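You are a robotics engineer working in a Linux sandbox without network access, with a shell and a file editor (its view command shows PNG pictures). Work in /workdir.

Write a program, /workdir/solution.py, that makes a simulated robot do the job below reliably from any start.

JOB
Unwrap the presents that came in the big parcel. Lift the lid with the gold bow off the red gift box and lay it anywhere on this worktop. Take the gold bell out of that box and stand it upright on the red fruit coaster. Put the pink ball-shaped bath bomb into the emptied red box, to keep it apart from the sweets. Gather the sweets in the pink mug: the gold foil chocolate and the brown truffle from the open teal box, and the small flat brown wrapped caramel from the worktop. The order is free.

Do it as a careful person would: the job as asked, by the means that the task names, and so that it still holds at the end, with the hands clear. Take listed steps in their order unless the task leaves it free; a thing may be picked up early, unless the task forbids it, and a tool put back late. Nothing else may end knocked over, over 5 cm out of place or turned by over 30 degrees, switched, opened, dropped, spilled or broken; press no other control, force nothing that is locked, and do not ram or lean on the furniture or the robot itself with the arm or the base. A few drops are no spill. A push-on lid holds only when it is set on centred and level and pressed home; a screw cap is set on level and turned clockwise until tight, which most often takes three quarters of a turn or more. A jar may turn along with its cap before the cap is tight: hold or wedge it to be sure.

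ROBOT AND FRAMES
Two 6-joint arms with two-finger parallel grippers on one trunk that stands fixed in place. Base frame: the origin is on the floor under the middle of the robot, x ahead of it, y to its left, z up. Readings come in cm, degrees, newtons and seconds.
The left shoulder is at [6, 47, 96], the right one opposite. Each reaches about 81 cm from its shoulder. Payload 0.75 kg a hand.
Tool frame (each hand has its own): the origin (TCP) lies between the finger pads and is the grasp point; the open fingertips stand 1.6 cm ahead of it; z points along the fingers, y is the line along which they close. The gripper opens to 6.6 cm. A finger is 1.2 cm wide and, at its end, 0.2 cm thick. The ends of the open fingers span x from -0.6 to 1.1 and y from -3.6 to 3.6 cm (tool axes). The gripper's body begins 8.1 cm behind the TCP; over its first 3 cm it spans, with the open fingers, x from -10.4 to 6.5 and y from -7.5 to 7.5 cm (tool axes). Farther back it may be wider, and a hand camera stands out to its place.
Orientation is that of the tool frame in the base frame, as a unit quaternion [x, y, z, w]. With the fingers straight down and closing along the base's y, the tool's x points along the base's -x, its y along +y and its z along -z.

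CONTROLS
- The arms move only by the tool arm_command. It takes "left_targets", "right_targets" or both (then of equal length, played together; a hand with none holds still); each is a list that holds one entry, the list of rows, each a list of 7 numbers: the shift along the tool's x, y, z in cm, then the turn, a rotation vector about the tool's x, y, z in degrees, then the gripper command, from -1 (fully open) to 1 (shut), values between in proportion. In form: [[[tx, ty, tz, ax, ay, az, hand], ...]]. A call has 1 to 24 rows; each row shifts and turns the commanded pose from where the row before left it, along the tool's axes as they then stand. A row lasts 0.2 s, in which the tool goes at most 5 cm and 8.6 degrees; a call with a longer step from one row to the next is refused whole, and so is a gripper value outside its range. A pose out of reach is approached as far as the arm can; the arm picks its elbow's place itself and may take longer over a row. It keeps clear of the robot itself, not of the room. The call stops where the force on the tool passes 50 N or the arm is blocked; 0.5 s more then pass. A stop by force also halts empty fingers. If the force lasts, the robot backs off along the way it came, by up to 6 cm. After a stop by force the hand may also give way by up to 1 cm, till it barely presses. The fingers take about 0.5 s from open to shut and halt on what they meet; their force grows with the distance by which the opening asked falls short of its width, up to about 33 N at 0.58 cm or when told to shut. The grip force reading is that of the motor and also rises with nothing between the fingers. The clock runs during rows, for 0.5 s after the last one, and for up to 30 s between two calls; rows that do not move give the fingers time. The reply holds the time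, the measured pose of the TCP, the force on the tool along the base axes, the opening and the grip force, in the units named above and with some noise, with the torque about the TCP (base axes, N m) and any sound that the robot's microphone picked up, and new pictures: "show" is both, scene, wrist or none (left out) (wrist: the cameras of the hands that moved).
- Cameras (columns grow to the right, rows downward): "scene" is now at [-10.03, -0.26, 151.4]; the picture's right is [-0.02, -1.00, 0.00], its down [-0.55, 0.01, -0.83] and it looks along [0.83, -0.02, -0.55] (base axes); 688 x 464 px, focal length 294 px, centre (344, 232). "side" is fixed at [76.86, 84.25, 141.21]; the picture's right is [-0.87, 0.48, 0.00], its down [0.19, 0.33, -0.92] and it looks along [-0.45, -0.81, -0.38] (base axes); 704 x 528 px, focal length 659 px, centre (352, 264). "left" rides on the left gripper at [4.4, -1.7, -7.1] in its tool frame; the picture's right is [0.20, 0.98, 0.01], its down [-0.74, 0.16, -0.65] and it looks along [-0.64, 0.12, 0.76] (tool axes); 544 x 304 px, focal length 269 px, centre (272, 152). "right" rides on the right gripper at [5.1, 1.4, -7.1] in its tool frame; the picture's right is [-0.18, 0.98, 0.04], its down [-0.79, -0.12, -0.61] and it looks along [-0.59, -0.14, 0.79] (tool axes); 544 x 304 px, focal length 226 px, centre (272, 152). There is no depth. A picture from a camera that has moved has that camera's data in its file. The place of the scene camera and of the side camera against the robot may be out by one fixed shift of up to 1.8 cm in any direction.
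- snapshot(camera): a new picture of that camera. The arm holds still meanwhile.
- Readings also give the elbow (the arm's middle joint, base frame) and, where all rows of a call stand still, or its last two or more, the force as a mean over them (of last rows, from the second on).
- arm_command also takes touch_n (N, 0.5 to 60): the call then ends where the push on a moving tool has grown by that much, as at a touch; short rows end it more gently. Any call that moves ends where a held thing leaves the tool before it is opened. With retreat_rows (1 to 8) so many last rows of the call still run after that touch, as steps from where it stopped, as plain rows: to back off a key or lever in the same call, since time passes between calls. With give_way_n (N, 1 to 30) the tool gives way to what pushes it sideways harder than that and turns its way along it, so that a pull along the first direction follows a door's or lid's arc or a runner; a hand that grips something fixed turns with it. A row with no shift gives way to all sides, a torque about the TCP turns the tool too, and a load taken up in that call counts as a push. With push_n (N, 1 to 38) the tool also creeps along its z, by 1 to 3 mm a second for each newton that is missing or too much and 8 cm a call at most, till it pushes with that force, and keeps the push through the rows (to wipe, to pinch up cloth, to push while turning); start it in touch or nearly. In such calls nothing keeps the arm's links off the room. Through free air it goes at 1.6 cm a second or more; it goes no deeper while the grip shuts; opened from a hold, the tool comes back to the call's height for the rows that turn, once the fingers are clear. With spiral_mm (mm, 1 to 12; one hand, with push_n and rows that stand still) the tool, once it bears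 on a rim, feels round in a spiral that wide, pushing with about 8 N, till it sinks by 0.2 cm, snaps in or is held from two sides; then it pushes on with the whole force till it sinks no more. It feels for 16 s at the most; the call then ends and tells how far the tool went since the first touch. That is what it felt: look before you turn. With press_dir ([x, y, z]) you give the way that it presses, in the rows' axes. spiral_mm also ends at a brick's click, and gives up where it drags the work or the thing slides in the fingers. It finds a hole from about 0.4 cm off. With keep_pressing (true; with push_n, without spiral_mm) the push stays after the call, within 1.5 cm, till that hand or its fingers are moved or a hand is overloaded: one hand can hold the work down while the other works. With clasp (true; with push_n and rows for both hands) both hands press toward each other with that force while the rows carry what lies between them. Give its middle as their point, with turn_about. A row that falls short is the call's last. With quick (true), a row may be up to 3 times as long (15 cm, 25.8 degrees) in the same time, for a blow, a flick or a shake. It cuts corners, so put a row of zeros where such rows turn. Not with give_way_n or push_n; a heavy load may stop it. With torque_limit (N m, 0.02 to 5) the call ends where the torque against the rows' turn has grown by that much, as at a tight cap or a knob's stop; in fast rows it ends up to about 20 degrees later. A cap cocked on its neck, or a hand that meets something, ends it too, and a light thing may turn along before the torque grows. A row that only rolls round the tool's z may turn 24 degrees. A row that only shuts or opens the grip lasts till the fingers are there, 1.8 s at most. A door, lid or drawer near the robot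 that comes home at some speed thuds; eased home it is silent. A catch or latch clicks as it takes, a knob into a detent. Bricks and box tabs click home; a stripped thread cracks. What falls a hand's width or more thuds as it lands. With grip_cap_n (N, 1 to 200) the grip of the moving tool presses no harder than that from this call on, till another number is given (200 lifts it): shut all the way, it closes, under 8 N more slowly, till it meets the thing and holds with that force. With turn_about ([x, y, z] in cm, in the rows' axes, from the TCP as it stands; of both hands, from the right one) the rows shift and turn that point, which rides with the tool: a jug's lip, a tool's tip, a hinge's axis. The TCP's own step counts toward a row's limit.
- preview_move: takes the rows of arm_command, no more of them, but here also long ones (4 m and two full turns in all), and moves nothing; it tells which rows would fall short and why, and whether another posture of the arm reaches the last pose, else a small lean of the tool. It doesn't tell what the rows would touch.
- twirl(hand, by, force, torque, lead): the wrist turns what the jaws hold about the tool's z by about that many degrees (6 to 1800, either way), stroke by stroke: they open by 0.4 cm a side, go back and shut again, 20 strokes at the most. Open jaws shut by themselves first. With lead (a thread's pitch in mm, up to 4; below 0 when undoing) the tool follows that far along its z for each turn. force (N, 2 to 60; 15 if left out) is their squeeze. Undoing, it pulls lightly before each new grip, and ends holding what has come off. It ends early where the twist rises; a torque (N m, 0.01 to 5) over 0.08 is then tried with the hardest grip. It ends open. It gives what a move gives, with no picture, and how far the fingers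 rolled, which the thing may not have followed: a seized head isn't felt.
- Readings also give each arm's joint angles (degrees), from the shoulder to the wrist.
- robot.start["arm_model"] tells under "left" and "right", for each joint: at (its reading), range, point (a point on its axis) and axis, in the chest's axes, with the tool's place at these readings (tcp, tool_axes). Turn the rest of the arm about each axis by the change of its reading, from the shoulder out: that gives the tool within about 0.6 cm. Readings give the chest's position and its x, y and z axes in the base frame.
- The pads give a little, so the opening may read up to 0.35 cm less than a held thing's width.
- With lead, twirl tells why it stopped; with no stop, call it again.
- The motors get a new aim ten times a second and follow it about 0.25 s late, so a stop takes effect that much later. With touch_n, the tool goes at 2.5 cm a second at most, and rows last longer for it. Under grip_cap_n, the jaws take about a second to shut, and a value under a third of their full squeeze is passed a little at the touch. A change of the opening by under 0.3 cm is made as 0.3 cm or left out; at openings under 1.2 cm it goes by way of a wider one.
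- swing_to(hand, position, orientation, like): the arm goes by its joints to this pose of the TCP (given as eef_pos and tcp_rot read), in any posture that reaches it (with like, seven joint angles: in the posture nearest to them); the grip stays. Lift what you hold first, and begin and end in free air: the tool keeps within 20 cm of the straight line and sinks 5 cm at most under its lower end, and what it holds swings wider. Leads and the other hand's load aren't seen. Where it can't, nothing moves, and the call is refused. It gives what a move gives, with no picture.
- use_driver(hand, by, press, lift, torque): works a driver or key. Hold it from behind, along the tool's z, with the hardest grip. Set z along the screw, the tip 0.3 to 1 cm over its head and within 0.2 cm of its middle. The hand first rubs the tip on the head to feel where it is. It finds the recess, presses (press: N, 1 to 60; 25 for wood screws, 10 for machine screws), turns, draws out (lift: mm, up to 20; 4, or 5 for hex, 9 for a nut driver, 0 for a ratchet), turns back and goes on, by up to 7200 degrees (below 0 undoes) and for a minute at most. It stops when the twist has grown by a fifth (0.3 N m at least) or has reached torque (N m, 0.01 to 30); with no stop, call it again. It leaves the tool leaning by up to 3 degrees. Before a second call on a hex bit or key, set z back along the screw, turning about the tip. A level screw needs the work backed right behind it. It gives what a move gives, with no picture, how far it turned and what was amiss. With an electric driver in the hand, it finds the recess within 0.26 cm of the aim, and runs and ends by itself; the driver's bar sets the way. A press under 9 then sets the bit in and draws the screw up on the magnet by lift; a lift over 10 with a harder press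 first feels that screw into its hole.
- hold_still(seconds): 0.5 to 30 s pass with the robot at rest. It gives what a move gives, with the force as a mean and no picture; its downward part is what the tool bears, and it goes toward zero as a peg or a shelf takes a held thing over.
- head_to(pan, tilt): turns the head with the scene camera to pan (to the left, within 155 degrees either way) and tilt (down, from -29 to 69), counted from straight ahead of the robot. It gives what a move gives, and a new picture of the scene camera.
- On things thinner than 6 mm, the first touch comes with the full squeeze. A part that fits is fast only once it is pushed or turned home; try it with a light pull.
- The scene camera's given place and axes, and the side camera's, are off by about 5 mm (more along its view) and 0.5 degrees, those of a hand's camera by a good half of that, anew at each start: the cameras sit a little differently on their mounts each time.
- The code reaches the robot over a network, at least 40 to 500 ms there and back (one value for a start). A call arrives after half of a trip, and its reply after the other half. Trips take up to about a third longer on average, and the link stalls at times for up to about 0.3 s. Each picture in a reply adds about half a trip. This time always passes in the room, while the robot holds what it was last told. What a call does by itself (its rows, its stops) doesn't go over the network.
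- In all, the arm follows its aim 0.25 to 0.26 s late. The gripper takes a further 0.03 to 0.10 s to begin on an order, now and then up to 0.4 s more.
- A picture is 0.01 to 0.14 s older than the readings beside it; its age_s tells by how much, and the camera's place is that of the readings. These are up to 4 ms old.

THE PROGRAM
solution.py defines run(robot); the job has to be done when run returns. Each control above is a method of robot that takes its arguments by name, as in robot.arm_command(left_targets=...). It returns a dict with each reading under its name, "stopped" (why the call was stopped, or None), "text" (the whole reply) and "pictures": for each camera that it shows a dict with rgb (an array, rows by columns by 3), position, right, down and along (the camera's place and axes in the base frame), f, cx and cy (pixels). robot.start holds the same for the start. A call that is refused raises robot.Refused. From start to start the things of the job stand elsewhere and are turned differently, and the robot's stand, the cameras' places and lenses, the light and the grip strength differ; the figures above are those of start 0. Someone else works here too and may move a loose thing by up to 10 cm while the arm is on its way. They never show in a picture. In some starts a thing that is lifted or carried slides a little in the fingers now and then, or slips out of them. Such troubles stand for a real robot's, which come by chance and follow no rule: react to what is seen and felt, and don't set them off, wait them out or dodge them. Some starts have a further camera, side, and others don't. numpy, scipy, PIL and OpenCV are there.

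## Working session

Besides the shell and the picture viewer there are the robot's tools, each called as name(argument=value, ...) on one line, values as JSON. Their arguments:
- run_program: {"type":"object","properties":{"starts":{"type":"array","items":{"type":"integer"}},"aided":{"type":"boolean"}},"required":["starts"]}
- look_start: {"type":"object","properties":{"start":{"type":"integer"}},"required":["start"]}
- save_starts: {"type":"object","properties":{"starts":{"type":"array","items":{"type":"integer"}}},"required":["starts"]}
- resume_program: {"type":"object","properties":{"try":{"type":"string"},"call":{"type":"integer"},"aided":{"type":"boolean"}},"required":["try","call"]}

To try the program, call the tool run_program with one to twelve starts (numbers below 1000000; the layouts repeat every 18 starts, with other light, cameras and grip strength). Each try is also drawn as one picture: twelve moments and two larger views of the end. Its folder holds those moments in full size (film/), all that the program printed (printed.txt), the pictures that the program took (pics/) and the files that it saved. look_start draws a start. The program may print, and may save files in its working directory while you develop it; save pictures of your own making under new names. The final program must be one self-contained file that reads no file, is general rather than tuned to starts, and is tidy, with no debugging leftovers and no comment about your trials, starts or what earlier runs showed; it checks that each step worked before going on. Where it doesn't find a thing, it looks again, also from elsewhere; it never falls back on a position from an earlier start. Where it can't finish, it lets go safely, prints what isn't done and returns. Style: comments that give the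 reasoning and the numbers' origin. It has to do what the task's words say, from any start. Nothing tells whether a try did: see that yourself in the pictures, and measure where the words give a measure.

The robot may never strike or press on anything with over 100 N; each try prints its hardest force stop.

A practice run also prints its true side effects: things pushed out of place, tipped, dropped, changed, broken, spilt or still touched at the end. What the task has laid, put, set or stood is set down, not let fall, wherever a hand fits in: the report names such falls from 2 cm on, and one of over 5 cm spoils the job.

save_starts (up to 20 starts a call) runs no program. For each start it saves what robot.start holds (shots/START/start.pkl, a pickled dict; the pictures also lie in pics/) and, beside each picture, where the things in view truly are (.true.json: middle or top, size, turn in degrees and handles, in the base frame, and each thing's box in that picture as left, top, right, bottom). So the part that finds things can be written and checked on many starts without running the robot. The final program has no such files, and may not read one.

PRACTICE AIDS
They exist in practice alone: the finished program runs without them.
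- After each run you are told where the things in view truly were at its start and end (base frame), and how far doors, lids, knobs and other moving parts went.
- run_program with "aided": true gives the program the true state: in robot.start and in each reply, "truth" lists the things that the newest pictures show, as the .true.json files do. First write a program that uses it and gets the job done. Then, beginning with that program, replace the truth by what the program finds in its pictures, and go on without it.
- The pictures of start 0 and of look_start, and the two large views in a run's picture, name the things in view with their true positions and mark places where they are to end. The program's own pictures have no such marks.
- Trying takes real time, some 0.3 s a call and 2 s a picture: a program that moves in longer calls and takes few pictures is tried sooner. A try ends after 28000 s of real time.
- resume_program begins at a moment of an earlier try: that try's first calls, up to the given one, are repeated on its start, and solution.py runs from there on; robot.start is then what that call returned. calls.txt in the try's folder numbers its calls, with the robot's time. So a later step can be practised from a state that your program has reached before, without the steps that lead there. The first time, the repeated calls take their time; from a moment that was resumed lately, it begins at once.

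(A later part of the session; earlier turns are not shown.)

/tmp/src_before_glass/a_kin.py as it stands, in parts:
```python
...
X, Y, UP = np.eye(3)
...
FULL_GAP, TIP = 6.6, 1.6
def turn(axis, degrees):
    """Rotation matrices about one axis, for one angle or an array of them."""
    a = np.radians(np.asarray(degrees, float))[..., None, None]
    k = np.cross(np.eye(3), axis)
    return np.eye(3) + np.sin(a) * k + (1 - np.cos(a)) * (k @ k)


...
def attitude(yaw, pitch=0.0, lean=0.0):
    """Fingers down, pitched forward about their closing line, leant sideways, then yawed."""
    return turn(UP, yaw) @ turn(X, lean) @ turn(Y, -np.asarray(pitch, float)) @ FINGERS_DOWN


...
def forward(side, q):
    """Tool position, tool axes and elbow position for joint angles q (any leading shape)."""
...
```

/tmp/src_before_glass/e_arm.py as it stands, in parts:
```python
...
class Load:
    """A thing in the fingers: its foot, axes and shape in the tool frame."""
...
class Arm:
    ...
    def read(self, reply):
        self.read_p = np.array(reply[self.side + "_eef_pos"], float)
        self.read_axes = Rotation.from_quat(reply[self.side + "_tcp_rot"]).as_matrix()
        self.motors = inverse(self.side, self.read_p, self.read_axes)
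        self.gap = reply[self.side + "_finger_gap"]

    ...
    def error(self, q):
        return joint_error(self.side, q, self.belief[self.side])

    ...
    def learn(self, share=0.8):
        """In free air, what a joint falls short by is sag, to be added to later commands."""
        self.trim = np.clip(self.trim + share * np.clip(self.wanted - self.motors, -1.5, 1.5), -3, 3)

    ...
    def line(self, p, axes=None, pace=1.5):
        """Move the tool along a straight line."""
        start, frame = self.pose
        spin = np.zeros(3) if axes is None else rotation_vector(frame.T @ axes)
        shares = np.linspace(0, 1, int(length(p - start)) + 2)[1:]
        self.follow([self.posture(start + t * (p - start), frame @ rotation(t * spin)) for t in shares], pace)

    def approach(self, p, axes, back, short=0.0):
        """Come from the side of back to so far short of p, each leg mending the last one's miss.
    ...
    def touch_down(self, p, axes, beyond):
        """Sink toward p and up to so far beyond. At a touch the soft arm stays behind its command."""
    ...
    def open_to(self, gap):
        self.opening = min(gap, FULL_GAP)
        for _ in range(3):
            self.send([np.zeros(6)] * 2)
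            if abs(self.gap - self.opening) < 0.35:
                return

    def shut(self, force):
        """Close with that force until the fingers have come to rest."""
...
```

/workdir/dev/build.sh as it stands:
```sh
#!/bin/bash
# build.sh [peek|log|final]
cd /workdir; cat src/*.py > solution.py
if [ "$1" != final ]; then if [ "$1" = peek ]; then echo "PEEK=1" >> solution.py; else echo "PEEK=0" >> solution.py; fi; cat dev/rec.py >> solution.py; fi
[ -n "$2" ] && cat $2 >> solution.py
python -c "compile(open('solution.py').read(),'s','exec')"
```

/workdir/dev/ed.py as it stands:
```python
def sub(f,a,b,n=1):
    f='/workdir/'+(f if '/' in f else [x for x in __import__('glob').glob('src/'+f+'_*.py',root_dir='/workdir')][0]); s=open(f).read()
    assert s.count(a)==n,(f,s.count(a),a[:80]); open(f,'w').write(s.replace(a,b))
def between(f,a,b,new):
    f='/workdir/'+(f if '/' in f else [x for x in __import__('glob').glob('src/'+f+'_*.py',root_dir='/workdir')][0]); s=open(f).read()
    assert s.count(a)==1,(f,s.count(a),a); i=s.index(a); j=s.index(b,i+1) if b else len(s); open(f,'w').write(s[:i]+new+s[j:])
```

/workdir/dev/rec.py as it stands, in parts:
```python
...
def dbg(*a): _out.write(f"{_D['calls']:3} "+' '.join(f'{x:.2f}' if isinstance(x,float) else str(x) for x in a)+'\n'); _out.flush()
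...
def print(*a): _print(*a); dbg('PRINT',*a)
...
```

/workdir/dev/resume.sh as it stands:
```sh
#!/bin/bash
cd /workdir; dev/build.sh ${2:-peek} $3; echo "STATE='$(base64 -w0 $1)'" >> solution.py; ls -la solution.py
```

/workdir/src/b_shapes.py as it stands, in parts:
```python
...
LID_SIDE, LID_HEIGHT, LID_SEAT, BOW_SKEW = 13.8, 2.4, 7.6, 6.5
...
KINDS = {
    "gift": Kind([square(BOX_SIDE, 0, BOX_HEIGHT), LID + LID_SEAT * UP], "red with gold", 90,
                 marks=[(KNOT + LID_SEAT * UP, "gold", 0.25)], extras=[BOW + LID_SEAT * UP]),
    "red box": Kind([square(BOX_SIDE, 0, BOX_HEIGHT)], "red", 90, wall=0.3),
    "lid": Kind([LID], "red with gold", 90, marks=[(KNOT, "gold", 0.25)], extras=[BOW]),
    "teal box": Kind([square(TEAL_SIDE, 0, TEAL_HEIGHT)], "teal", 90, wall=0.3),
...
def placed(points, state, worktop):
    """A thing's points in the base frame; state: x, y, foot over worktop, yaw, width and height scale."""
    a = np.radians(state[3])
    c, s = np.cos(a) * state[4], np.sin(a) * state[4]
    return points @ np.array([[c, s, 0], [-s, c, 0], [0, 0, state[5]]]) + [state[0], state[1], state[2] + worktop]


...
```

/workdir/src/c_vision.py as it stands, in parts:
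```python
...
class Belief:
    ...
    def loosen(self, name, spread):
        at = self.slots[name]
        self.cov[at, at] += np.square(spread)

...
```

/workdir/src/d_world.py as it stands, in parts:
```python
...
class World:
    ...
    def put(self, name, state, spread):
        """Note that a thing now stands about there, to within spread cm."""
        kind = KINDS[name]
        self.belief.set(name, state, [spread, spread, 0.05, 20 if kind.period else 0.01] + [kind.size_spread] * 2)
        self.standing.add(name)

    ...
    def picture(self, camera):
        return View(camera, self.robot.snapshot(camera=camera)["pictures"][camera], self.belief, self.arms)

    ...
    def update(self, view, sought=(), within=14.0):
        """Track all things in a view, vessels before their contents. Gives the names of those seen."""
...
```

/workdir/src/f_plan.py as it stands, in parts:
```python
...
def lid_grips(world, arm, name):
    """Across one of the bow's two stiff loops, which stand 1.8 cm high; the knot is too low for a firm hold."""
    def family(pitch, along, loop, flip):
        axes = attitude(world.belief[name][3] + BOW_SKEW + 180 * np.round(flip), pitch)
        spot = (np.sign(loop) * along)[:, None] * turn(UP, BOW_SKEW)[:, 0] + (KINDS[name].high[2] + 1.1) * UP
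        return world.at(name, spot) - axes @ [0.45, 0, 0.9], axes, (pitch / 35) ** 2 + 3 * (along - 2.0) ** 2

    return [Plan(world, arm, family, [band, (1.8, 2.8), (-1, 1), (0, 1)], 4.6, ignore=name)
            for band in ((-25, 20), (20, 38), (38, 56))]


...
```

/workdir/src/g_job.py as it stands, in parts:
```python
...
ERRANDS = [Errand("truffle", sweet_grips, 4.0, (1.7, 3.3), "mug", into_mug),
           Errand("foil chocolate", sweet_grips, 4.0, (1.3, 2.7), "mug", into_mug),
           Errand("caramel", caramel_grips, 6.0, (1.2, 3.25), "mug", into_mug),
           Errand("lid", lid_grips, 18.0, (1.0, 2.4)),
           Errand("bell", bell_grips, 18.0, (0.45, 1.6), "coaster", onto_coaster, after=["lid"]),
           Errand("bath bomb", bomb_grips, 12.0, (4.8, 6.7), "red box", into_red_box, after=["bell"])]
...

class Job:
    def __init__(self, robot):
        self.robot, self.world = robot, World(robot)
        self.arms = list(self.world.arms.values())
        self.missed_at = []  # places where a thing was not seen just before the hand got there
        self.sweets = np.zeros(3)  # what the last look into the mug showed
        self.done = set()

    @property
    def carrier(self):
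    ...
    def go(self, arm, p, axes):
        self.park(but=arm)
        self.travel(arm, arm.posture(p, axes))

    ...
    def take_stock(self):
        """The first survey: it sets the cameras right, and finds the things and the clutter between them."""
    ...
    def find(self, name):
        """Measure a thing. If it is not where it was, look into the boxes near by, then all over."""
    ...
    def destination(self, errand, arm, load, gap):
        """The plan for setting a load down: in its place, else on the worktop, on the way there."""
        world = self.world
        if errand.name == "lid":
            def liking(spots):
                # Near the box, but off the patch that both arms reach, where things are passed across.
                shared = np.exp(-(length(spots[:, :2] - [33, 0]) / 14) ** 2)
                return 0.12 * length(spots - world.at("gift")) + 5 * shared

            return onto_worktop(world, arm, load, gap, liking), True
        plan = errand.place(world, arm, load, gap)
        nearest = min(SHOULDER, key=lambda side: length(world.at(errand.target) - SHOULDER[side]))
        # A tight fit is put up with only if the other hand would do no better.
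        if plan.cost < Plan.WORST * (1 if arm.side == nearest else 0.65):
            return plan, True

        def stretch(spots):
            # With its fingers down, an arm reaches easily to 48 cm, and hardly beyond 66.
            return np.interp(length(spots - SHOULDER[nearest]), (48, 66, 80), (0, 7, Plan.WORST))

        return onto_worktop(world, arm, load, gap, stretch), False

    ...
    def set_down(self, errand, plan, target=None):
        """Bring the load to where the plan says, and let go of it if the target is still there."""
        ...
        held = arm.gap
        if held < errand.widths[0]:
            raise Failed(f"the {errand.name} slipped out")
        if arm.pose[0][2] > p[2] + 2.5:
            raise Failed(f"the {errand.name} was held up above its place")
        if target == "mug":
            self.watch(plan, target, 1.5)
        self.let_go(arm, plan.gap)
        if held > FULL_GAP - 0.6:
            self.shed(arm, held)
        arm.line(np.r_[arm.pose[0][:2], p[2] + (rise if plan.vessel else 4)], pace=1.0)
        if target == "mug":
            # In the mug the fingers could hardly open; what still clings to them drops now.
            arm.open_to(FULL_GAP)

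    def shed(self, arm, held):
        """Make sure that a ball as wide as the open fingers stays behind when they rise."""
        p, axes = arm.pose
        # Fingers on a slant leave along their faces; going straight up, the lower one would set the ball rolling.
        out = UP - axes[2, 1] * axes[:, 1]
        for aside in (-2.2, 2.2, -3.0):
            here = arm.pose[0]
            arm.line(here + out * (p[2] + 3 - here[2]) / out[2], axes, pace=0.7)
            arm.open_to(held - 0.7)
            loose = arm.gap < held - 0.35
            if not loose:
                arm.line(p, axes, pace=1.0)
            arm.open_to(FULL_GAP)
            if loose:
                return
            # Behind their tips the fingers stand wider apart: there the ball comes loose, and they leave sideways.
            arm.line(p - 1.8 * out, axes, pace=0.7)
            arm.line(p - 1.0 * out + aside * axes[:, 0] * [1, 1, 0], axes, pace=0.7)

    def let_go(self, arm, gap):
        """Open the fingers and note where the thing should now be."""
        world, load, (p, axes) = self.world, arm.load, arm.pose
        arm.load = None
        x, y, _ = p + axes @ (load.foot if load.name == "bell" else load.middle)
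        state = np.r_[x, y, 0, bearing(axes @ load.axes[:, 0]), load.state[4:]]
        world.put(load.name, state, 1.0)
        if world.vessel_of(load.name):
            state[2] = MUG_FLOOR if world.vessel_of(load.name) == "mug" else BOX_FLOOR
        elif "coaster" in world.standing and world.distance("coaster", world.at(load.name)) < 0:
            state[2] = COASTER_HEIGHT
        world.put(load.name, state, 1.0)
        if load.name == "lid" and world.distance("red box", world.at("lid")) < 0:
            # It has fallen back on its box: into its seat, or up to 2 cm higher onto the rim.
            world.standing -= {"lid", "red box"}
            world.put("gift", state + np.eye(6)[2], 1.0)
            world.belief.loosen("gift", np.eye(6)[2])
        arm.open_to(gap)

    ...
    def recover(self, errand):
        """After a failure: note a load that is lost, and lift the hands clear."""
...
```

```bash
cd /workdir && grep -E 'RES|STOPPED' runs/035_start143/out.txt | cut -c1-120
```

```text
202 RES 18 -13 -2.2 gaps 1.40 1.40 1.40 held [2.2 0. ] after [-0.8 -0.1  0.  -1.   0. ]
220 RES 11 -13 -2.2 gaps 1.52 1.52 1.52 held [2.3 0. ] after [ 0.1 -0.1  0.   0.   0. ]
238 RES 7 -13 -2.2 gaps 1.56 1.40 1.40 held [2.3 0. ] after [-1.  -0.1  0.  -2.   9. ]
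240 RES  wide [-1.1 -0.2  0.  -2.   0. ]
242 STOPPED stopped in row 5 (left hand): the force on the tool passed its limit at 50 N (the readings are from after th
260 RES 18 -21 -2.1 gaps 1.52 1.52 1.52 held [2.3 0. ] after [-0.4  0.   0.  -1.   0. ]
278 RES 11 -21 -2.1 gaps 1.52 1.40 1.40 held [2.3 0. ] after [-0.3  0.   0.  -1.   0. ]
297 RES 7 -21 -2.1 gaps 1.56 1.56 1.56 held [2.6 0. ] after [-0.8  0.   0.  -1.   0. ]
315 RES 18 8 1.8 gaps 1.52 1.52 1.52 held [2.3 0. ] after [0.2 0.1 0.  1.  0. ]
334 RES 11 8 1.8 gaps 1.52 1.40 1.40 held [2.5 0. ] after [ 0.9  0.   0.  -1.   0. ]
352 RES 7 8 1.8 gaps 1.56 1.56 1.52 held [2.3 0. ] after [-1.1  0.   0.  -1.   9. ]
354 RES  wide [-2.2  0.2  0.   4.   0. ]
356 STOPPED stopped in row 5 (left hand): the force on the tool passed its limit at 50 N (the readings are from after th
374 RES 18 -13 -2.1 gaps 1.36 1.36 1.36 held [2.4 0. ] after [-0.4  0.   0.  -1.   0. ]
393 RES 11 -13 -2.1 gaps 1.44 1.44 1.40 held [2.1 0. ] after [-0.1 -0.1  0.  -1.   0. ]
411 RES 7 -13 -2.1 gaps 1.48 1.48 1.44 held [2.3 0. ] after [-0.1 -0.2  0.  -1.   0. ]
429 RES 18 0 -2.0 gaps 1.52 1.52 1.52 held [2.3 0. ] after [ 0.  -0.1  0.   0.   0. ]
447 RES 11 0 -2.0 gaps 1.52 1.52 1.52 held [2.3 0. ] after [0. 0. 0. 0. 0.]
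466 RES 7 0 -2.0 gaps 1.56 1.56 1.60 held [2.3 0. ] after [-0.6 -0.1  0.  -2.   0. ]
484 RES 18 5 -2.0 gaps 1.52 1.52 1.52 held [2.2 0. ] after [ 0.  -0.3  0.   0.   0. ]
502 RES 11 5 -2.0 gaps 1.44 1.44 1.44 held [2.4 0. ] after [ 0.7  0.1  0.  -1.   0. ]
522 RES 7 5 -2.0 gaps 1.56 1.56 1.60 held [2.3 0. ] after [-0.7  0.   0.  -2.   0. ]
540 RES 18 3 2.1 gaps 1.40 1.40 1.40 held [2.3 0. ] after [ 0.1 -0.1  0.   0.   0. ]
558 RES 11 3 2.1 gaps 1.36 1.36 1.36 held [2.3 0. ] after [-0.2  0.1  0.  -1.   0. ]
577 RES 7 3 2.1 gaps 1.40 1.40 1.40 held [2.3 0. ] after [-0.6  0.3  0.  -1.   0. ]
596 RES 18 -7 1.9 gaps 1.40 1.40 1.40 held [2.5 1. ] after [-0.7  0.3  0.   1.  11. ]
598 RES  wide [-1.3  0.5  0.   3.   0. ]
600 STOPPED stopped in row 5 (left hand): the force on the tool passed its limit at 58 N (the readings are from after th
619 RES 11 -7 1.9 gaps 1.48 1.40 1.40 held [2.5 0. ] after [-0.8  0.1  0.  -1.   0. ]
638 RES 7 -7 1.9 gaps 1.56 1.56 1.40 held [2.3 0. ] after [-0.8  0.   0.  -1.   0. ]
657 RES 18 -9 2.2 gaps 1.52 1.52 1.52 held [2.3 1. ] after [0.3 0.  0.  0.  0. ]
675 RES 11 -9 2.2 gaps 1.40 1.40 1.40 held [2.3 0. ] after [-0.2  0.2  0.   0.   0. ]
693 RES 7 -9 2.2 gaps 1.56 1.40 1.40 held [2.2 1. ] after [-0.6  0.3  0.   0.   0. ]
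711 RES 18 10 2.0 gaps 1.40 1.40 1.40 held [2.4 0. ] after [ 0.1 -0.1  0.  -1.   0. ]
730 RES 11 10 2.0 gaps 1.40 1.40 1.36 held [2.4 0. ] after [-0.6  0.1  0.  -2.   0. ]
749 RES 7 10 2.0 gaps 1.40 1.40 1.44 held [2.3 0. ] after [-1.   0.2  0.  -1.  10. ]
751 RES  wide [-2.1  0.5  0.   7.  11. ]
755 RES  down [-0.6  0.2  0.   3.   0. ]
774 RES 18 17 -2.1 gaps 1.52 1.44 1.44 held [2.5 1. ] after [-0.1  0.1  0.  -7.   0. ]
793 RES 11 17 -2.1 gaps 1.44 1.44 1.44 held [2.4 0. ] after [ 0.9 -0.2  0.   4.   0. ]
811 RES 7 17 -2.1 gaps 1.44 1.44 1.44 held [2.3 0. ] after [0.1 0.2 0.  0.  0. ]
829 RES 18 -20 -1.9 gaps 1.48 1.48 1.44 held [2.1 1. ] after [-1.   0.3  1.7 -1.   0. ]
831 RES  wide [-2.5  0.6  1.7 -1.   0. ]
835 RES  down [-0.8  0.4  0.  -1.   0. ]
853 RES 11 -20 -1.9 gaps 1.52 1.52 1.56 held [2.3 0. ] after [-0.3  0.   0.   1.   0. ]
871 RES 7 -20 -1.9 gaps 1.56 1.56 1.56 held [2.2 1. ] after [-0.2  0.1  0.   0.   0. ]
890 RES 18 -16 -2.1 gaps 1.40 1.40 1.40 held [2.5 0. ] after [ 0.1  0.   0.  -1.   0. ]
909 RES 11 -16 -2.1 gaps 1.40 1.40 1.40 held [2.3 1. ] after [ 0.  -0.1  0.  -1.   0. ]
930 RES 7 -16 -2.1 gaps 1.56 1.56 1.56 held [2.5 0. ] after [-0.2  0.   0.  -1.   0. ]
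949 RES 18 13 2.1 gaps 1.40 1.40 1.40 held [2.5 0. ] after [-0.7  0.6  0.  -1.  11. ]
951 RES  wide [-2.2  1.2 -3.7  7.  23. ]
955 RES  down [-2.9  1.2 -1.   8.   5. ]
974 RES 11 13 2.1 gaps 0.00 0.00 0.00 held [0. 0.] after [-0.6  0.2  0.6  0.  -3. ]
976 RES  wide [-0.6  0.2  0.6  0.  -3. ]
980 RES  down [-0.6  0.3  0.6  0.  -3. ]
999 RES 7 13 2.1 gaps 0.00 0.00 0.00 held [0. 0.] after [-0.6  0.2  0.4  1.  -2. ]
1001 RES  wide [-0.6  0.2  0.4  1.  -2. ]
1005 RES  down [-0.6  0.3  0.4  1.  -2. ]
1025 RES 18 -7 2.1 gaps 0.00 0.00 0.00 held [0. 0.] after [-0.4  0.   0.   2.   1. ]
1043 RES 11 -7 2.1 gaps 0.00 0.00 0.00 held [ 0. -1.] after [-0.3  0.   0.   3.   0. ]
1062 RES 7 -7 2.1 gaps 0.00 0.00 0.00 held [0. 0.] after [-0.4  0.   0.   1.   0. ]
1082 RES 18 14 2.0 gaps 0.00 0.00 0.00 held [0. 0.] after [-0.4  0.2  0.   2.   1. ]
1084 RES  wide [-0.4  0.2  0.   2.   1. ]
1088 RES  down [-0.3  0.2  0.   2.   1. ]
1107 RES 11 14 2.0 gaps 0.04 0.04 0.04 held [0. 0.] after [-0.6  0.3  0.   1.   1. ]
1109 RES  wide [-0.6  0.3  0.   1.   1. ]
1113 RES  down [-0.5  0.3  0.   1.   1. ]
1132 RES 7 14 2.0 gaps 0.00 0.00 0.00 held [0. 0.] after [-0.2  0.3  0.   1.   1. ]
1134 RES  wide [-0.2  0.3  0.   1.   1. ]
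1138 RES  down [0.  0.4 0.  1.  0. ]
1158 RES 18 15 -2.2 gaps 0.00 0.00 0.00 held [ 0. -1.] after [ 1.1  0.1  0.   2.  -3. ]
1177 RES 11 15 -2.2 gaps 0.00 0.00 0.00 held [0. 0.] after [ 0.6 -0.8 -0.4 -6.   2. ]
1179 RES  wide [ 0.6 -0.8 -0.4 -6.   2. ]
1183 RES  down [ 0.7 -0.8 -0.4 -6.   2. ]
1203 RES 7 15 -2.2 gaps 0.00 0.00 0.00 held [0. 0.] after [ 0.4  0.1 -0.6  2.   4. ]
1205 RES  wide [ 0.4  0.1 -0.6  2.   4. ]
1209 RES  down [ 0.4  0.1 -0.7  2.   4. ]
1229 RES 18 -3 2.1 gaps 0.00 0.00 0.00 held [0. 0.] after [ 0.3 -0.8 -1.   0.   6. ]
1231 RES  wide [ 0.3 -0.8 -1.   0.   6. ]
1235 RES  down [ 0.3 -0.9 -1.2  1.   7. ]
1255 RES 11 -3 2.1 gaps 0.00 0.00 0.00 held [0. 1.] after [ 0.  -0.8 -2.9  0.  20. ]
1257 RES  wide [ 0.  -0.8 -3.   0.  20. ]
1261 RES  down [ 0.  -0.8 -2.2  0.  15. ]
1280 RES 7 -3 2.1 gaps 0.00 0.00 0.00 held [-0.1  0. ] after [-0.1 -0.9  0.3  0.  -3. ]
1282 RES  wide [-0.1 -0.9  0.3  0.  -3. ]
1286 RES  down [-0.1 -1.   0.1  0.  -1. ]
```

```bash
cd /workdir && cat > dev/x_lid.py <<'EOF'

# ---- development only: many grips of the bow
def _work(J):
    J.take_stock(); W=J.world; a=W.arms['left']; R=np.random.default_rng(3); J.find('lid')
    home=W.belief['lid'].copy(); home[0]+=2; first=True
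    def pose(s,pitch,along,z):
        axes=attitude(s[3]+BOW_SKEW,pitch)
        return placed(along*turn(UP,BOW_SKEW)[:,0]+(LID_HEIGHT+z)*UP,s,W.worktop)-axes@[0.45,0,0.9],axes
    def truth():
        v=W.picture('left'); return v,v.T.get('lid',np.zeros(5))
    dbg('home',home); home[3]=-BOW_SKEW
    for k in range(110):
        force=12; pitch,along,z=R.uniform(-22,48),R.choice([-1,1])*R.uniform(1.6,3.4),R.uniform(.85,1.35)
        if first: pitch,along,z=0,2,1.1
        try:
            p,ax=pose(W.belief['lid'],pitch,along,z)
            if first: J.go(a,p+6*UP,ax); first=False
            a.opening=4.6; a.line(p+3*UP,ax,pace=2.5); a.learn()
            W.belief.loosen('lid',[.5,.5,0,3,0,0]); v,t0=truth(); W.update(v,['lid'])
            p,ax=pose(W.belief['lid'],pitch,along,z); a.approach(p,ax,UP); a.shut(force); g0=a.gap
            if g0<1: dbg('RES miss',pitch,along,z); a.open_to(4.6); a.line(p+8*UP); J.find('lid'); first=True; continue
            a.line(p+2*UP,ax); p,ax=pose(home,pitch,along,z); a.line(p+2*UP,ax); a.learn(); a.line(p+.5*UP,ax); a.touch_down(p,ax,1.5); g2=a.gap; t1=truth()[1]
            a.open_to(a.gap+2); t2=truth()[1]; drag=(t2-t1)[:3]@ax[:,1]
            if abs(drag)>.6: a.line(forward(a.side,a.wanted+a.error(a.wanted))[0]-.4*UP,ax)
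            a.line(p+1.8*UP,ax,pace=1.0); t3=truth()[1] if abs(drag)>.6 else t2
            dbg('RES',f'{pitch:.0f} {along:.1f} {z:.2f} gaps',g0,g2,'drag',drag,'after',(t3-t1)[[2,4]])
            s=home.copy(); s[:2]+=(t3-t1)[:2]; W.put('lid',s,1.0)
            if t3[2]-t1[2]>.15 or t3[4]>1.5:
                a.line(p-1*UP,ax); a.line(p+1.8*UP,ax); dbg('RES  down',truth()[1]-t1)
        except Failed as f: print(f)
Job.work=_work
EOF
dev/resume.sh runs/031_start143/state_181_bell.pkl log dev/x_lid.py
```

```text
-rw-r--r-- 1 agent agent 903605 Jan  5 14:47 solution.py
```

resume_program(try="031_start143", call=181, aided=true)

```text
start 143: the program ran to its end; ended at 3135 s after 2073 calls; force stops 1, the hardest at 50 N; side effects: none; picture: runs/036_start143/film.png
truly, at the start (base frame, cm): box lid middle [43.6, 8.4, 100.9], turned -102.0 degrees; fruit coaster middle [66.2, 24.5, 91.5], turned 61.0 degrees; wrapped caramel middle [40.6, 35.1, 92.3], turned -84.0 degrees; mug middle [54.6, 36.9, 96.1], turned -63.0 degrees; foil chocolate middle [40.6, 27.2, 92.6], turned -97.0 degrees; chocolate truffle middle [40.4, 23.2, 92.8], turned -97.0 degrees; bath bomb middle [32.6, -25.5, 94.2], turned 135.0 degrees; gift box middle [43.5, 8.4, 96.2], turned -102.0 degrees; lid middle [47.9, -53.3, 103.3], turned -175.0 degrees; cocoa tin middle [47.9, -53.3, 97.6], turned -175.0 degrees; gift box middle [40.5, 25.2, 94.4], turned -97.0 degrees; wooden star middle [41.0, -62.9, 92.2], turned -88.0 degrees; teaspoon middle [41.2, -77.6, 91.7], turned -88.0 degrees; marker pen middle [59.7, 8.3, 92.2], turned -98.0 degrees; big parcel middle [70.5, -41.2, 99.8], turned -88.0 degrees
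truly, at the end (base frame, cm): box lid middle [33.8, 45.8, 93.4], turned 178.0 degrees; bell ornament middle [43.6, 8.4, 95.9], turned -105.0 degrees; fruit coaster middle [66.2, 24.5, 91.5], turned 61.0 degrees; wrapped caramel middle [53.9, 38.3, 95.6], turned 150.0 degrees; mug middle [54.6, 36.9, 96.1], turned -63.0 degrees; bath bomb middle [32.6, -25.5, 94.2], turned 135.0 degrees; gift box middle [43.6, 8.4, 96.2], turned -102.0 degrees; mug middle [57.4, 52.1, 96.2], turned -108.0 degrees; lid middle [47.9, -53.3, 103.3], turned -175.0 degrees; gift box middle [40.5, 25.2, 94.4], turned -97.0 degrees; cocoa tin middle [47.9, -53.3, 97.6], turned -175.0 degrees; wooden star middle [41.0, -62.9, 92.2], turned -88.0 degrees; ribbon middle [70.4, 45.1, 91.4]; plastic cup middle [57.3, 68.6, 81.5], turned -69.0 degrees; top kitchen chest drawer middle [54.7, 18.1, 78.1], slid to 0.0 (shut 0.0, open 58.5)
truly, parts that move: top kitchen chest drawer slides from 0 (shut) to 585 (open) mm: 0 at the start, 0 to 0 on the way, 0 at the end
the arm fell short
the arm fell short
the arm fell short
the arm fell short
the arm fell short
the arm fell short
the arm fell short
the arm fell short
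the arm fell short
the arm fell short
the arm fell short
stopped in row 7 (left hand): the force on the tool passed its limit at 50 N (the readings are from after the stop); the commanded pose is now the measured one
Not done: bringing the bell to the coaster.
Not done: bringing the bath bomb to the red box.
```

```bash
cd /workdir && grep -E 'RES|STOPPED' runs/036_start143/out.txt | grep -v gaps | cut -c1-100; python - <<'EOF'
import re,numpy as np
R=[]
for l in open('runs/036_start143/out.txt'):
    if 'RES' in l and 'gaps' in l: R.append([float(x) for x in re.findall(r'-?\d+\.?\d*',l)])
R=np.array(R)
for sg in(-1,1):
    print('side',sg)
    S=R[np.sign(R[:,2])==sg]
    for r in S[np.argsort(S[:,1])]: print(f"{r[1]:.0f} {abs(r[2])} z{r[3]} g{r[4]}/{r[5]} d{abs(r[6]):.1f}", ('STUCK',int(r[0])) if r[7]>.15 or r[8]>1.5 else '', end=' | ')
    print()
EOF
```

```text
345 RES  down [-0.4 -0.9  1.5  0.   1. ]
1726 RES  down [ 0.2  1.   0.  -1.  11. ]
1877 STOPPED stopped in row 7 (left hand): the force on the tool passed its limit at 50 N (the readi
2043 RES  down [ 0.1 -0.9  0.   0.   0. ]
2221 RES  down [-0.4 -0.9  1.5 -1.   1. ]
2249 RES miss 44.19 3.01 1.04
side -1
-20 2.3 z0.9 g1.4/1.36 d0.6  | -20 2.2 z0.92 g1.52/1.52 d0.6  | -17 3.2 z1.33 g1.56/1.56 d0.0  | -16 1.9 z1.11 g1.52/1.52 d0.6  | -16 1.6 z0.88 g1.56/1.56 d0.7  | -15 2.4 z1.09 g1.36/1.36 d0.1  | -11 2.5 z1.18 g1.56/1.56 d0.5  | -9 2.9 z1.23 g1.52/1.52 d0.0  | -9 1.9 z0.86 g1.56/1.56 d0.4  | -7 3.1 z1.18 g1.52/1.52 d0.0  | -3 2.0 z1.12 g1.44/1.44 d0.5  | -2 3.2 z0.99 g1.52/1.52 d0.7  | -1 2.5 z1.27 g1.52/1.52 d0.0  | -1 2.9 z1.15 g1.4/1.4 d0.1  | 0 2.7 z1.14 g1.52/1.52 d0.0  | 1 2.0 z1.15 g1.44/1.44 d0.9 ('STUCK', 2040) | 4 2.8 z1.18 g1.52/1.52 d0.0  | 5 3.2 z1.05 g1.56/1.56 d0.0  | 8 3.3 z0.91 g1.56/1.56 d0.0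  | 9 2.6 z0.99 g1.52/1.52 d0.4  | 10 2.8 z1.03 g1.52/1.56 d0.8  | 13 2.6 z0.95 g1.52/1.56 d0.6  | 15 2.9 z1.04 g1.52/1.52 d0.2  | 16 3.3 z1.13 g1.56/1.56 d0.0  | 16 2.8 z1.17 g1.52/1.52 d0.7  | 17 2.7 z0.95 g1.52/1.52 d0.0  | 19 3.0 z1.32 g1.72/1.56 d0.9  | 19 2.4 z1.24 g1.44/1.44 d0.9 ('STUCK', 342) | 21 3.2 z1.29 g1.56/1.56 d0.0  | 22 2.9 z1.21 g1.56/1.56 d0.0  | 23 2.9 z1.12 g1.56/1.56 d0.0  | 24 1.7 z0.97 g1.44/1.44 d1.0  | 25 3.1 z0.93 g1.52/1.52 d0.6  | 26 3.2 z0.97 g1.56/1.56 d0.1  | 26 2.4 z1.23 g1.52/1.52 d0.0  | 29 2.1 z1.02 g1.52/1.44 d0.9  | 29 1.6 z1.07 g1.52/1.52 d0.2  | 30 3.1 z1.22 g1.56/1.56 d0.0  | 30 1.7 z0.96 g1.56/1.56 d0.8  | 32 2.3 z0.86 g1.56/1.56 d0.8  | 33 2.5 z0.93 g1.52/1.56 d0.8  | 33 2.5 z0.86 g1.52/1.56 d0.5  | 34 1.8 z0.89 g1.56/1.56 d0.2  | 38 2.0 z0.98 g1.52/1.52 d0.3  | 39 2.8 z1.24 g1.56/1.56 d0.0  | 40 2.6 z0.93 g1.52/1.52 d0.1  | 41 2.9 z1.0 g1.56/1.56 d0.0  | 
side 1
-22 2.2 z1.23 g4.49/0.0 d0.0  | -19 2.2 z1.08 g1.56/1.56 d0.4  | -18 2.3 z0.89 g1.56/1.56 d0.6  | -15 2.3 z1.2 g1.52/1.52 d0.3  | -13 3.2 z0.95 g1.56/1.52 d0.4  | -13 1.8 z1.3 g1.56/1.56 d0.8  | -12 3.0 z1.33 g1.52/1.52 d0.3  | -11 1.8 z1.05 g1.56/1.52 d0.4  | -10 3.3 z1.16 g1.56/1.56 d0.2  | -9 1.8 z0.96 g1.56/1.56 d0.5  | -8 2.7 z1.09 g1.56/1.56 d0.7  | -8 3.1 z0.91 g1.56/1.56 d0.5  | -6 3.4 z0.86 g2.38/1.56 d0.0  | 0 2.0 z1.1 g1.4/1.4 d0.0  | -0 3.0 z1.1 g1.56/1.6 d0.3  | 2 2.5 z0.9 g1.56/1.56 d0.8  | 5 2.2 z1.21 g1.56/1.56 d0.2  | 6 2.2 z0.95 g1.56/1.56 d0.6  | 6 2.7 z0.86 g1.56/1.56 d0.9  | 6 1.9 z1.2 g1.4/1.4 d0.1  | 6 2.3 z1.18 g1.56/1.56 d0.3  | 6 2.1 z1.2 g4.49/1.56 d0.0  | 7 2.9 z1.22 g1.52/1.52 d0.0  | 12 2.1 z1.14 g1.52/1.52 d0.0  | 13 3.3 z1.3 g1.56/1.56 d0.0  | 13 2.5 z1.12 g1.52/1.4 d0.2  | 14 2.4 z1.14 g1.4/1.4 d0.2  | 14 2.4 z1.31 g1.4/1.4 d0.6  | 14 2.5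 z1.26 g1.44/1.4 d1.0 ('STUCK', 1723) | 15 2.6 z0.95 g1.56/1.56 d0.3  | 18 2.0 z1.28 g1.56/1.56 d0.0  | 20 3.0 z1.24 g1.56/1.56 d0.0  | 22 1.7 z1.33 g1.56/1.56 d0.0  | 24 3.3 z0.95 g1.52/1.52 d0.6  | 24 2.6 z1.2 g1.52/1.52 d0.5  | 26 2.6 z1.13 g1.56/1.56 d0.1  | 27 1.7 z1.19 g1.56/1.56 d0.0  | 27 2.1 z0.85 g1.52/1.52 d0.5  | 28 2.1 z0.91 g1.52/1.44 d0.9 ('STUCK', 2218) | 28 3.1 z1.07 g1.52/1.52 d0.0  | 30 2.1 z1.17 g1.52/1.52 d0.0  | 31 2.5 z1.06 g1.52/1.44 d0.0  | 35 3.2 z1.08 g1.52/1.52 d0.3  | 35 3.1 z0.98 g1.56/1.56 d0.0  | 36 2.0 z0.96 g1.52/1.44 d0.0  | 39 1.8 z1.27 g1.56/1.56 d0.0  | 41 2.5 z1.26 g1.52/1.52 d0.0  | 45 2.3 z1.08 g1.56/1.56 d0.4  | 46 2.2 z1.3 g1.6/1.6 d0.3  | 46 2.0 z1.12 g1.83/1.56 d0.5  | 
```

```bash
cd /workdir && python - <<'EOF'
s=open('dev/x_lid.py').read()
s=s.replace("default_rng(3)","default_rng(4)").replace("range(110)","range(125)")
s=s.replace("force=12; pitch,along,z=R.uniform(-22,48),R.choice([-1,1])*R.uniform(1.6,3.4),R.uniform(.85,1.35)",
"""force=18; pitch,along,z=R.uniform(-20,40),R.choice([-1,1])*R.uniform(2.7,3.6),R.uniform(.95,1.35)
        if k>=80: pitch,along,z=[(1,-2,1.15),(19,-2.4,1.24),(28,2.1,.91),(14,2.5,1.26),(24,-1.7,.97)][k%5]""")
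a=s.index("            if abs(drag)>.6: a.line(forward"); b=s.index("            a.line(p+1.8*UP,ax,pace=1.0); t3")
s=s[:a]+s[b:]
s=s.replace("a.learn(); a.line(p+.5*UP,ax)","a.learn(); th=truth()[1][4] if k%3==0 else -1; a.line(p+.5*UP,ax)").replace("'after',(t3-t1)[[2,4]])","'after',(t3-t1)[[2,4]],'tilt',th)")
s=s.replace("""                a.line(p-1*UP,ax); a.line(p+1.8*UP,ax); dbg('RES  down',truth()[1]-t1)
""","""                tip=np.array([.45,0,1.3])
                for how in ('pitch','lean','wide'):
                    a.line(p-.1*UP,ax)
                    if how=='wide': a.open_to(FULL_GAP)
                    else:
                        for d in (15,-15,0):
                            b=ax@turn(Y,d) if how=='pitch' else turn(np.cross(ax[:,1],UP),d*.7)@ax
                            a.line(p-.1*UP+(ax-b)@tip,b)
                    a.line(p+1.8*UP,ax); t=truth()[1]-t1; dbg('RES ',how,t)
                    if t[2]<.15 and t[4]<1.5: break
""").replace("except Failed as f: print(f)","except Failed as f: dbg('RES fail',str(f)[:30],pitch); a.open_to(4.6)")
open('dev/x_lid.py','w').write(s)
EOF
dev/resume.sh runs/031_start143/state_181_bell.pkl log dev/x_lid.py
```

```text
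-rw-r--r-- 1 agent agent 904164 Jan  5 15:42 solution.py
```

resume_program(try="031_start143", call=181, aided=true)

```text
start 143: the program ran to its end; ended at 3483 s after 2531 calls; force stops 0; side effects: the hand isn't clear of present red lid; picture: runs/037_start143/film.png
truly, at the start (base frame, cm): box lid middle [43.6, 8.4, 100.9], turned -102.0 degrees; fruit coaster middle [66.2, 24.5, 91.5], turned 61.0 degrees; wrapped caramel middle [40.6, 35.1, 92.3], turned -84.0 degrees; mug middle [54.6, 36.9, 96.1], turned -63.0 degrees; foil chocolate middle [40.6, 27.2, 92.6], turned -97.0 degrees; chocolate truffle middle [40.4, 23.2, 92.8], turned -97.0 degrees; bath bomb middle [32.6, -25.5, 94.2], turned 135.0 degrees; gift box middle [43.5, 8.4, 96.2], turned -102.0 degrees; lid middle [47.9, -53.3, 103.3], turned -175.0 degrees; cocoa tin middle [47.9, -53.3, 97.6], turned -175.0 degrees; gift box middle [40.5, 25.2, 94.4], turned -97.0 degrees; wooden star middle [41.0, -62.9, 92.2], turned -88.0 degrees; teaspoon middle [41.2, -77.6, 91.7], turned -88.0 degrees; marker pen middle [59.7, 8.3, 92.2], turned -98.0 degrees; big parcel middle [70.5, -41.2, 99.8], turned -88.0 degrees
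truly, at the end (base frame, cm): box lid middle [40.1, 46.5, 93.4], turned 172.0 degrees; bell ornament middle [43.6, 8.4, 95.9], turned -105.0 degrees; fruit coaster middle [66.2, 24.5, 91.5], turned 61.0 degrees; wrapped caramel middle [53.9, 38.3, 95.6], turned 150.0 degrees; mug middle [54.6, 36.9, 96.1], turned -63.0 degrees; bath bomb middle [32.6, -25.5, 94.2], turned 135.0 degrees; gift box middle [43.6, 8.4, 96.2], turned -102.0 degrees; mug middle [57.4, 52.1, 96.2], turned -108.0 degrees; gift box middle [40.5, 25.2, 94.4], turned -97.0 degrees; lid middle [47.9, -53.3, 103.3], turned -175.0 degrees; cocoa tin middle [47.9, -53.3, 97.6], turned -175.0 degrees; ribbon middle [70.4, 45.1, 91.4]; plastic cup middle [57.3, 68.6, 81.5], turned -69.0 degrees; wooden star middle [41.0, -62.9, 92.2], turned -88.0 degrees; top kitchen chest drawer middle [54.7, 18.1, 78.1], slid to 0.0 (shut 0.0, open 58.5); marker pen middle [59.7, 8.3, 92.2], turned -98.0 degrees
truly, parts that move: top kitchen chest drawer slides from 0 (shut) to 585 (open) mm: 0 at the start, 0 to 0 on the way, 0 at the end
Not done: bringing the bell to the coaster.
Not done: bringing the bath bomb to the red box.
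```

```bash
cd /workdir && grep -E 'RES|STOPPED' runs/037_start143/out.txt | grep -v gaps | cut -c1-100; python - <<'EOF'
import re,numpy as np
R=[]
for l in open('runs/037_start143/out.txt'):
    if 'RES' in l and 'gaps' in l: R.append([float(x) for x in re.findall(r'-?\d+\.?\d*',l)])
R=np.array(R); o=np.abs(R[:,2])>=2.65
for n,S in(('outer',R[o]),('inner',R[~o])):
    nar=S[:,5]<1.47; st=(S[:,7]>.15)|(S[:,8]>1.5)
    print(n,len(S),'narrow',nar.sum(),'stuck',st.sum(),'tilts',S[S[:,9]>=0,9])
    for r in S[(nar|st) if n=='outer' else st]: print(r)
EOF
```

```text
1553 RES  pitch [-0.1 -0.8  0.   1.   0. ]
1718 RES  pitch [-0.6 -1.   0.6 -2.   6. ]
1724 RES  lean [-0.5 -0.8  0.  -3.   0. ]
1904 RES  pitch [-0.3 -0.8  0.  -2.  10. ]
1910 RES  lean [-0.1 -0.6  0.  -1.   0. ]
2054 RES  pitch [ 0.2 -0.9  0.  -1.   0. ]
2120 RES  pitch [-0.1 -0.9  0.  -1.  11. ]
2126 RES  lean [ 0.2 -0.8  0.   0.   0. ]
2543 RES  pitch [-0.1 -0.9  0.  -1.   0. ]
2591 RES  pitch [-0.1  0.7  0.  -1.   0. ]
outer 79 narrow 2 stuck 2 tilts [0. 0. 0. 0. 0. 0. 0. 1. 0. 0. 0. 0. 0. 0. 0. 0. 0. 0. 0. 0. 0. 0. 0. 0.
 0. 0.]
[ 1.547e+03 -1.000e+00 -2.900e+00  1.320e+00  1.440e+00  1.400e+00
 -9.000e-01  1.500e+00  1.000e+00 -1.000e+00]
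[ 1.712e+03  4.000e+00 -2.800e+00  1.310e+00  1.440e+00  1.440e+00
 -8.000e-01  1.500e+00  1.000e+00 -1.000e+00]
inner 46 narrow 10 stuck 5 tilts [0. 0. 1. 0. 0. 0. 0. 0. 0. 0. 0. 0. 0. 0. 0. 0.]
[ 1.898e+03  1.000e+00 -2.000e+00  1.150e+00  1.440e+00  1.440e+00
 -9.000e-01  0.000e+00  1.100e+01 -1.000e+00]
[ 2.048e+03  2.800e+01  2.100e+00  9.100e-01  1.440e+00  1.440e+00
 -9.000e-01  1.700e+00  0.000e+00 -1.000e+00]
[ 2.114e+03  1.000e+00 -2.000e+00  1.150e+00  1.440e+00  1.440e+00
 -8.000e-01  0.000e+00  1.200e+01 -1.000e+00]
[ 2.537e+03  1.900e+01 -2.400e+00  1.240e+00  1.480e+00  1.480e+00
 -1.000e+00  1.800e+00  0.000e+00 -1.000e+00]
[ 2.585e+03  1.400e+01  2.500e+00  1.260e+00  1.480e+00  1.400e+00
  1.000e+00  0.000e+00  1.100e+01 -1.000e+00]
```

```bash
cd /workdir && PYTHONPATH=dev python - <<'EOF'
from ed import *
sub('f','''    """Across one of the bow's two stiff loops, which stand 1.8 cm high; the knot is too low for a firm hold."""''',
'''    """Across the outer end of one of the bow's stiff loops, which stand 1.8 cm high.

    The knot is too low for a firm hold, and near it the ribbon's edge catches on the fingertips.
    """''')
sub('f','(KINDS[name].high[2] + 1.1) * UP','(KINDS[name].high[2] + 1.05) * UP')
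sub('f','3 * (along - 2.0) ** 2','10 * (along - 3.2) ** 2')
sub('f','[band, (1.8, 2.8), (-1, 1)','[band, (2.9, 3.4), (-1, 1)')
sub('g','''        if held > FULL_GAP - 0.6:
            self.shed(arm, held)
''','''        if errand.name == "lid":
            self.shed(arm, held, rock_off)
        elif held > FULL_GAP - 0.6:
            self.shed(arm, held, slide_off)
''')
s=open('src/g_job.py').read()
a=s.index('    def shed('); b=s.index('    def let_go(')
s=s[:a]+'''    def shed(self, arm, held, loosen):
        """Make sure that a thing stays behind when the open fingers rise: closing then, they must meet nothing."""
        (p, axes), gap = arm.pose, arm.opening
        for way in (-1, 1, -1.35):
            here, out = arm.pose[0], way_out(axes)
            arm.line(here + out * (p[2] + 3 - here[2]) / out[2], axes, pace=0.7)
            arm.open_to(held - 0.7)
            loose = arm.gap < held - 0.35
            if not loose:
                arm.line(p, axes, pace=1.0)
            arm.open_to(gap)
            if loose:
                return
            loosen(arm, p, axes, way)

'''+s[b:]
s=s.replace('''class Job:
''','''def way_out(axes):
    """Up along the fingers' faces. Going straight up, the lower of two slanting fingers would set a ball rolling."""
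    return UP - axes[2, 1] * axes[:, 1]


def slide_off(arm, p, axes, way):
    """Free a ball as wide as the open fingers: behind their tips they stand wider apart, and can leave sideways."""
    arm.line(p - 1.8 * way_out(axes), axes, pace=0.7)
    arm.line(p - way_out(axes) + 2.2 * way * axes[:, 0] * [1, 1, 0], axes, pace=0.7)


def rock_off(arm, p, axes, way):
    """Free a bow whose edge has caught on a fingertip: the fingers rock sideways, which the lying lid cannot."""
    for lean in (10 * way, -10 * way, 0):
        rocked = turn(np.cross(axes[:, 1], UP), lean) @ axes
        arm.line(p + TIP * (axes - rocked)[:, 2], rocked)


class Job:
''')
open('src/g_job.py','w').write(s)
EOF
cat > dev/x_lid2.py <<'EOF'

# ---- development only: the real set_down after grips that are prone to cling
def _work(J):
    J.take_stock(); W=J.world; a=W.arms['left']; J.find('lid'); e=ERRANDS[3]
    home=W.belief['lid'].copy(); home[0]+=3; home[3]=-BOW_SKEW
    def pose(s,pitch,along,z):
        axes=attitude(s[3]+BOW_SKEW,pitch)
        return placed(along*turn(UP,BOW_SKEW)[:,0]+(LID_HEIGHT+z)*UP,s,W.worktop)-axes@[0.45,0,0.9],axes
    def truth():
        v=W.picture('left'); return v,v.T.get('lid',np.zeros(5))
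    for k in range(50):
        g=[(1,-2,1.15),(0,-2.85,1.32),(19,-2.4,1.24),(28,2.1,.91),(14,2.5,1.26)][k%5]
        try:
            p,ax=pose(W.belief['lid'],*g)
            if not k: J.go(a,p+6*UP,ax)
            a.open_to(4.6); a.line(p+3*UP,ax,pace=2.5); a.learn()
            W.belief.loosen('lid',[.5,.5,0,3,0,0]); v,t0=truth(); W.update(v,['lid'])
            p,ax=pose(W.belief['lid'],*g); a.approach(p,ax,UP); a.shut(18)
            a.load=Load('lid',W.belief['lid'].copy(),W.worktop,*a.pose); W.standing.discard('lid'); a.line(p+4*UP,ax)
            class P: arm,cost,vessel,gap=a,0,None,3.5
            P.pose=pose(home,*g); J.set_down(e,P); dbg('RES',g,(truth()[1]-t0)[[2,4]])
        except Failed as f: dbg('RES fail',f); J.recover(e)
Job.work=_work
EOF
dev/resume.sh runs/031_start143/state_181_bell.pkl log dev/x_lid2.py
```

```text
-rw-r--r-- 1 agent agent 903578 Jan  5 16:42 solution.py
```

resume_program(try="031_start143", call=181, aided=true)

```text
start 143: the program ran to its end; ended at 2241 s after 1386 calls; force stops 0; side effects: none; picture: runs/038_start143/film.png
truly, at the start (base frame, cm): box lid middle [43.6, 8.4, 100.9], turned -102.0 degrees; fruit coaster middle [66.2, 24.5, 91.5], turned 61.0 degrees; wrapped caramel middle [40.6, 35.1, 92.3], turned -84.0 degrees; mug middle [54.6, 36.9, 96.1], turned -63.0 degrees; foil chocolate middle [40.6, 27.2, 92.6], turned -97.0 degrees; chocolate truffle middle [40.4, 23.2, 92.8], turned -97.0 degrees; bath bomb middle [32.6, -25.5, 94.2], turned 135.0 degrees; gift box middle [43.5, 8.4, 96.2], turned -102.0 degrees; lid middle [47.9, -53.3, 103.3], turned -175.0 degrees; cocoa tin middle [47.9, -53.3, 97.6], turned -175.0 degrees; gift box middle [40.5, 25.2, 94.4],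 turned -97.0 degrees; wooden star middle [41.0, -62.9, 92.2], turned -88.0 degrees; teaspoon middle [41.2, -77.6, 91.7], turned -88.0 degrees; marker pen middle [59.7, 8.3, 92.2], turned -98.0 degrees; big parcel middle [70.5, -41.2, 99.8], turned -88.0 degrees
truly, at the end (base frame, cm): box lid middle [41.2, 47.2, 93.4], turned 173.0 degrees; bell ornament middle [43.6, 8.4, 95.9], turned -105.0 degrees; fruit coaster middle [66.2, 24.5, 91.5], turned 61.0 degrees; mug middle [54.6, 36.9, 96.1], turned -63.0 degrees; bath bomb middle [32.6, -25.5, 94.2], turned 135.0 degrees; gift box middle [43.6, 8.4, 96.2], turned -102.0 degrees; mug middle [57.4, 52.1, 96.2], turned -108.0 degrees; gift box middle [40.5, 25.2, 94.4], turned -97.0 degrees; lid middle [47.9, -53.3, 103.3], turned -175.0 degrees; ribbon middle [70.4, 45.1, 91.4]; cocoa tin middle [47.9, -53.3, 97.6], turned -175.0 degrees; plastic cup middle [57.3, 68.6, 81.5], turned -69.0 degrees; wooden star middle [41.0, -62.9, 92.2], turned -88.0 degrees; top kitchen chest drawer middle [54.7, 18.1, 78.1], slid to 0.0 (shut 0.0, open 58.5); overripe banana middle [81.9, 58.5, 93.0]; marker pen middle [59.7, 8.3, 92.2], turned -98.0 degrees
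truly, parts that move: top kitchen chest drawer slides from 0 (shut) to 585 (open) mm: 0 at the start, 0 to 0 on the way, 0 at the end
Not done: bringing the bell to the coaster.
Not done: bringing the bath bomb to the red box.
```

```bash
cd /workdir && grep -E 'RES|STOPPED|shed' runs/038_start143/out.txt | sed -E 's/^ *[0-9]+ +//' | paste - - | awk '{n=gsub(/\(/,"("); if (n>2 || $0 !~ /\[-?0\. +-?0\. *\]/) print}' | cut -c1-170; grep -c RES runs/038_start143/out.txt
```

```text
shed 1.44 3.43 (1,0,0)(0,0,-1)(0,0,-1)(-2,0,-1)(0,1,0)(0,-1,1)	RES (19, -2.4, 1.24) [0. 0.]
shed 1.44 3.47 (-1,0,1)(-1,0,-1)(-2,0,-3)(-2,0,-2)(-1,0,0)(-1,-1,2)	RES (28, 2.1, 0.91) [0. 0.]
shed 1.44 3.47 (-1,0,4)(-1,0,-3)(0,2,-1)(-2,2,-1)(-1,2,1)(-1,1,1)	RES (1, -2, 1.15) [0. 0.]
shed 1.40 3.51 (1,0,2)(-1,0,-2)(0,2,-1)(-1,2,-1)(1,2,2)(0,0,2)	RES (14, 2.5, 1.26) [0. 0.]
shed 1.40 3.47 (-1,0,4)(-1,0,0)(0,1,1)(0,1,1)(-1,1,2)(0,0,2)	RES (0, -2.85, 1.32) [0. 0.]
shed 1.44 3.47 (2,2,0)(0,1,0)(-2,-1,-4)(-1,1,-1)(-1,1,0)(0,0,1)	RES (19, -2.4, 1.24) [0. 0.]
shed 1.48 3.43 (2,0,2)(1,0,0)(1,-2,-6)(1,1,-3)(0,1,1)(2,1,1)	RES (1, -2, 1.15) [0. 0.]
shed 1.44 3.47 (0,0,1)(0,0,-1)(0,-2,-4)(0,0,-1)(0,0,-1)(-1,0,0)	RES (19, -2.4, 1.24) [0. 0.]
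shed 1.44 3.51 (2,-1,1)(0,1,-1)(1,1,-1)(-1,1,-2)(2,1,0)(1,0,1)	RES (19, -2.4, 1.24) [0. 0.]
50
```

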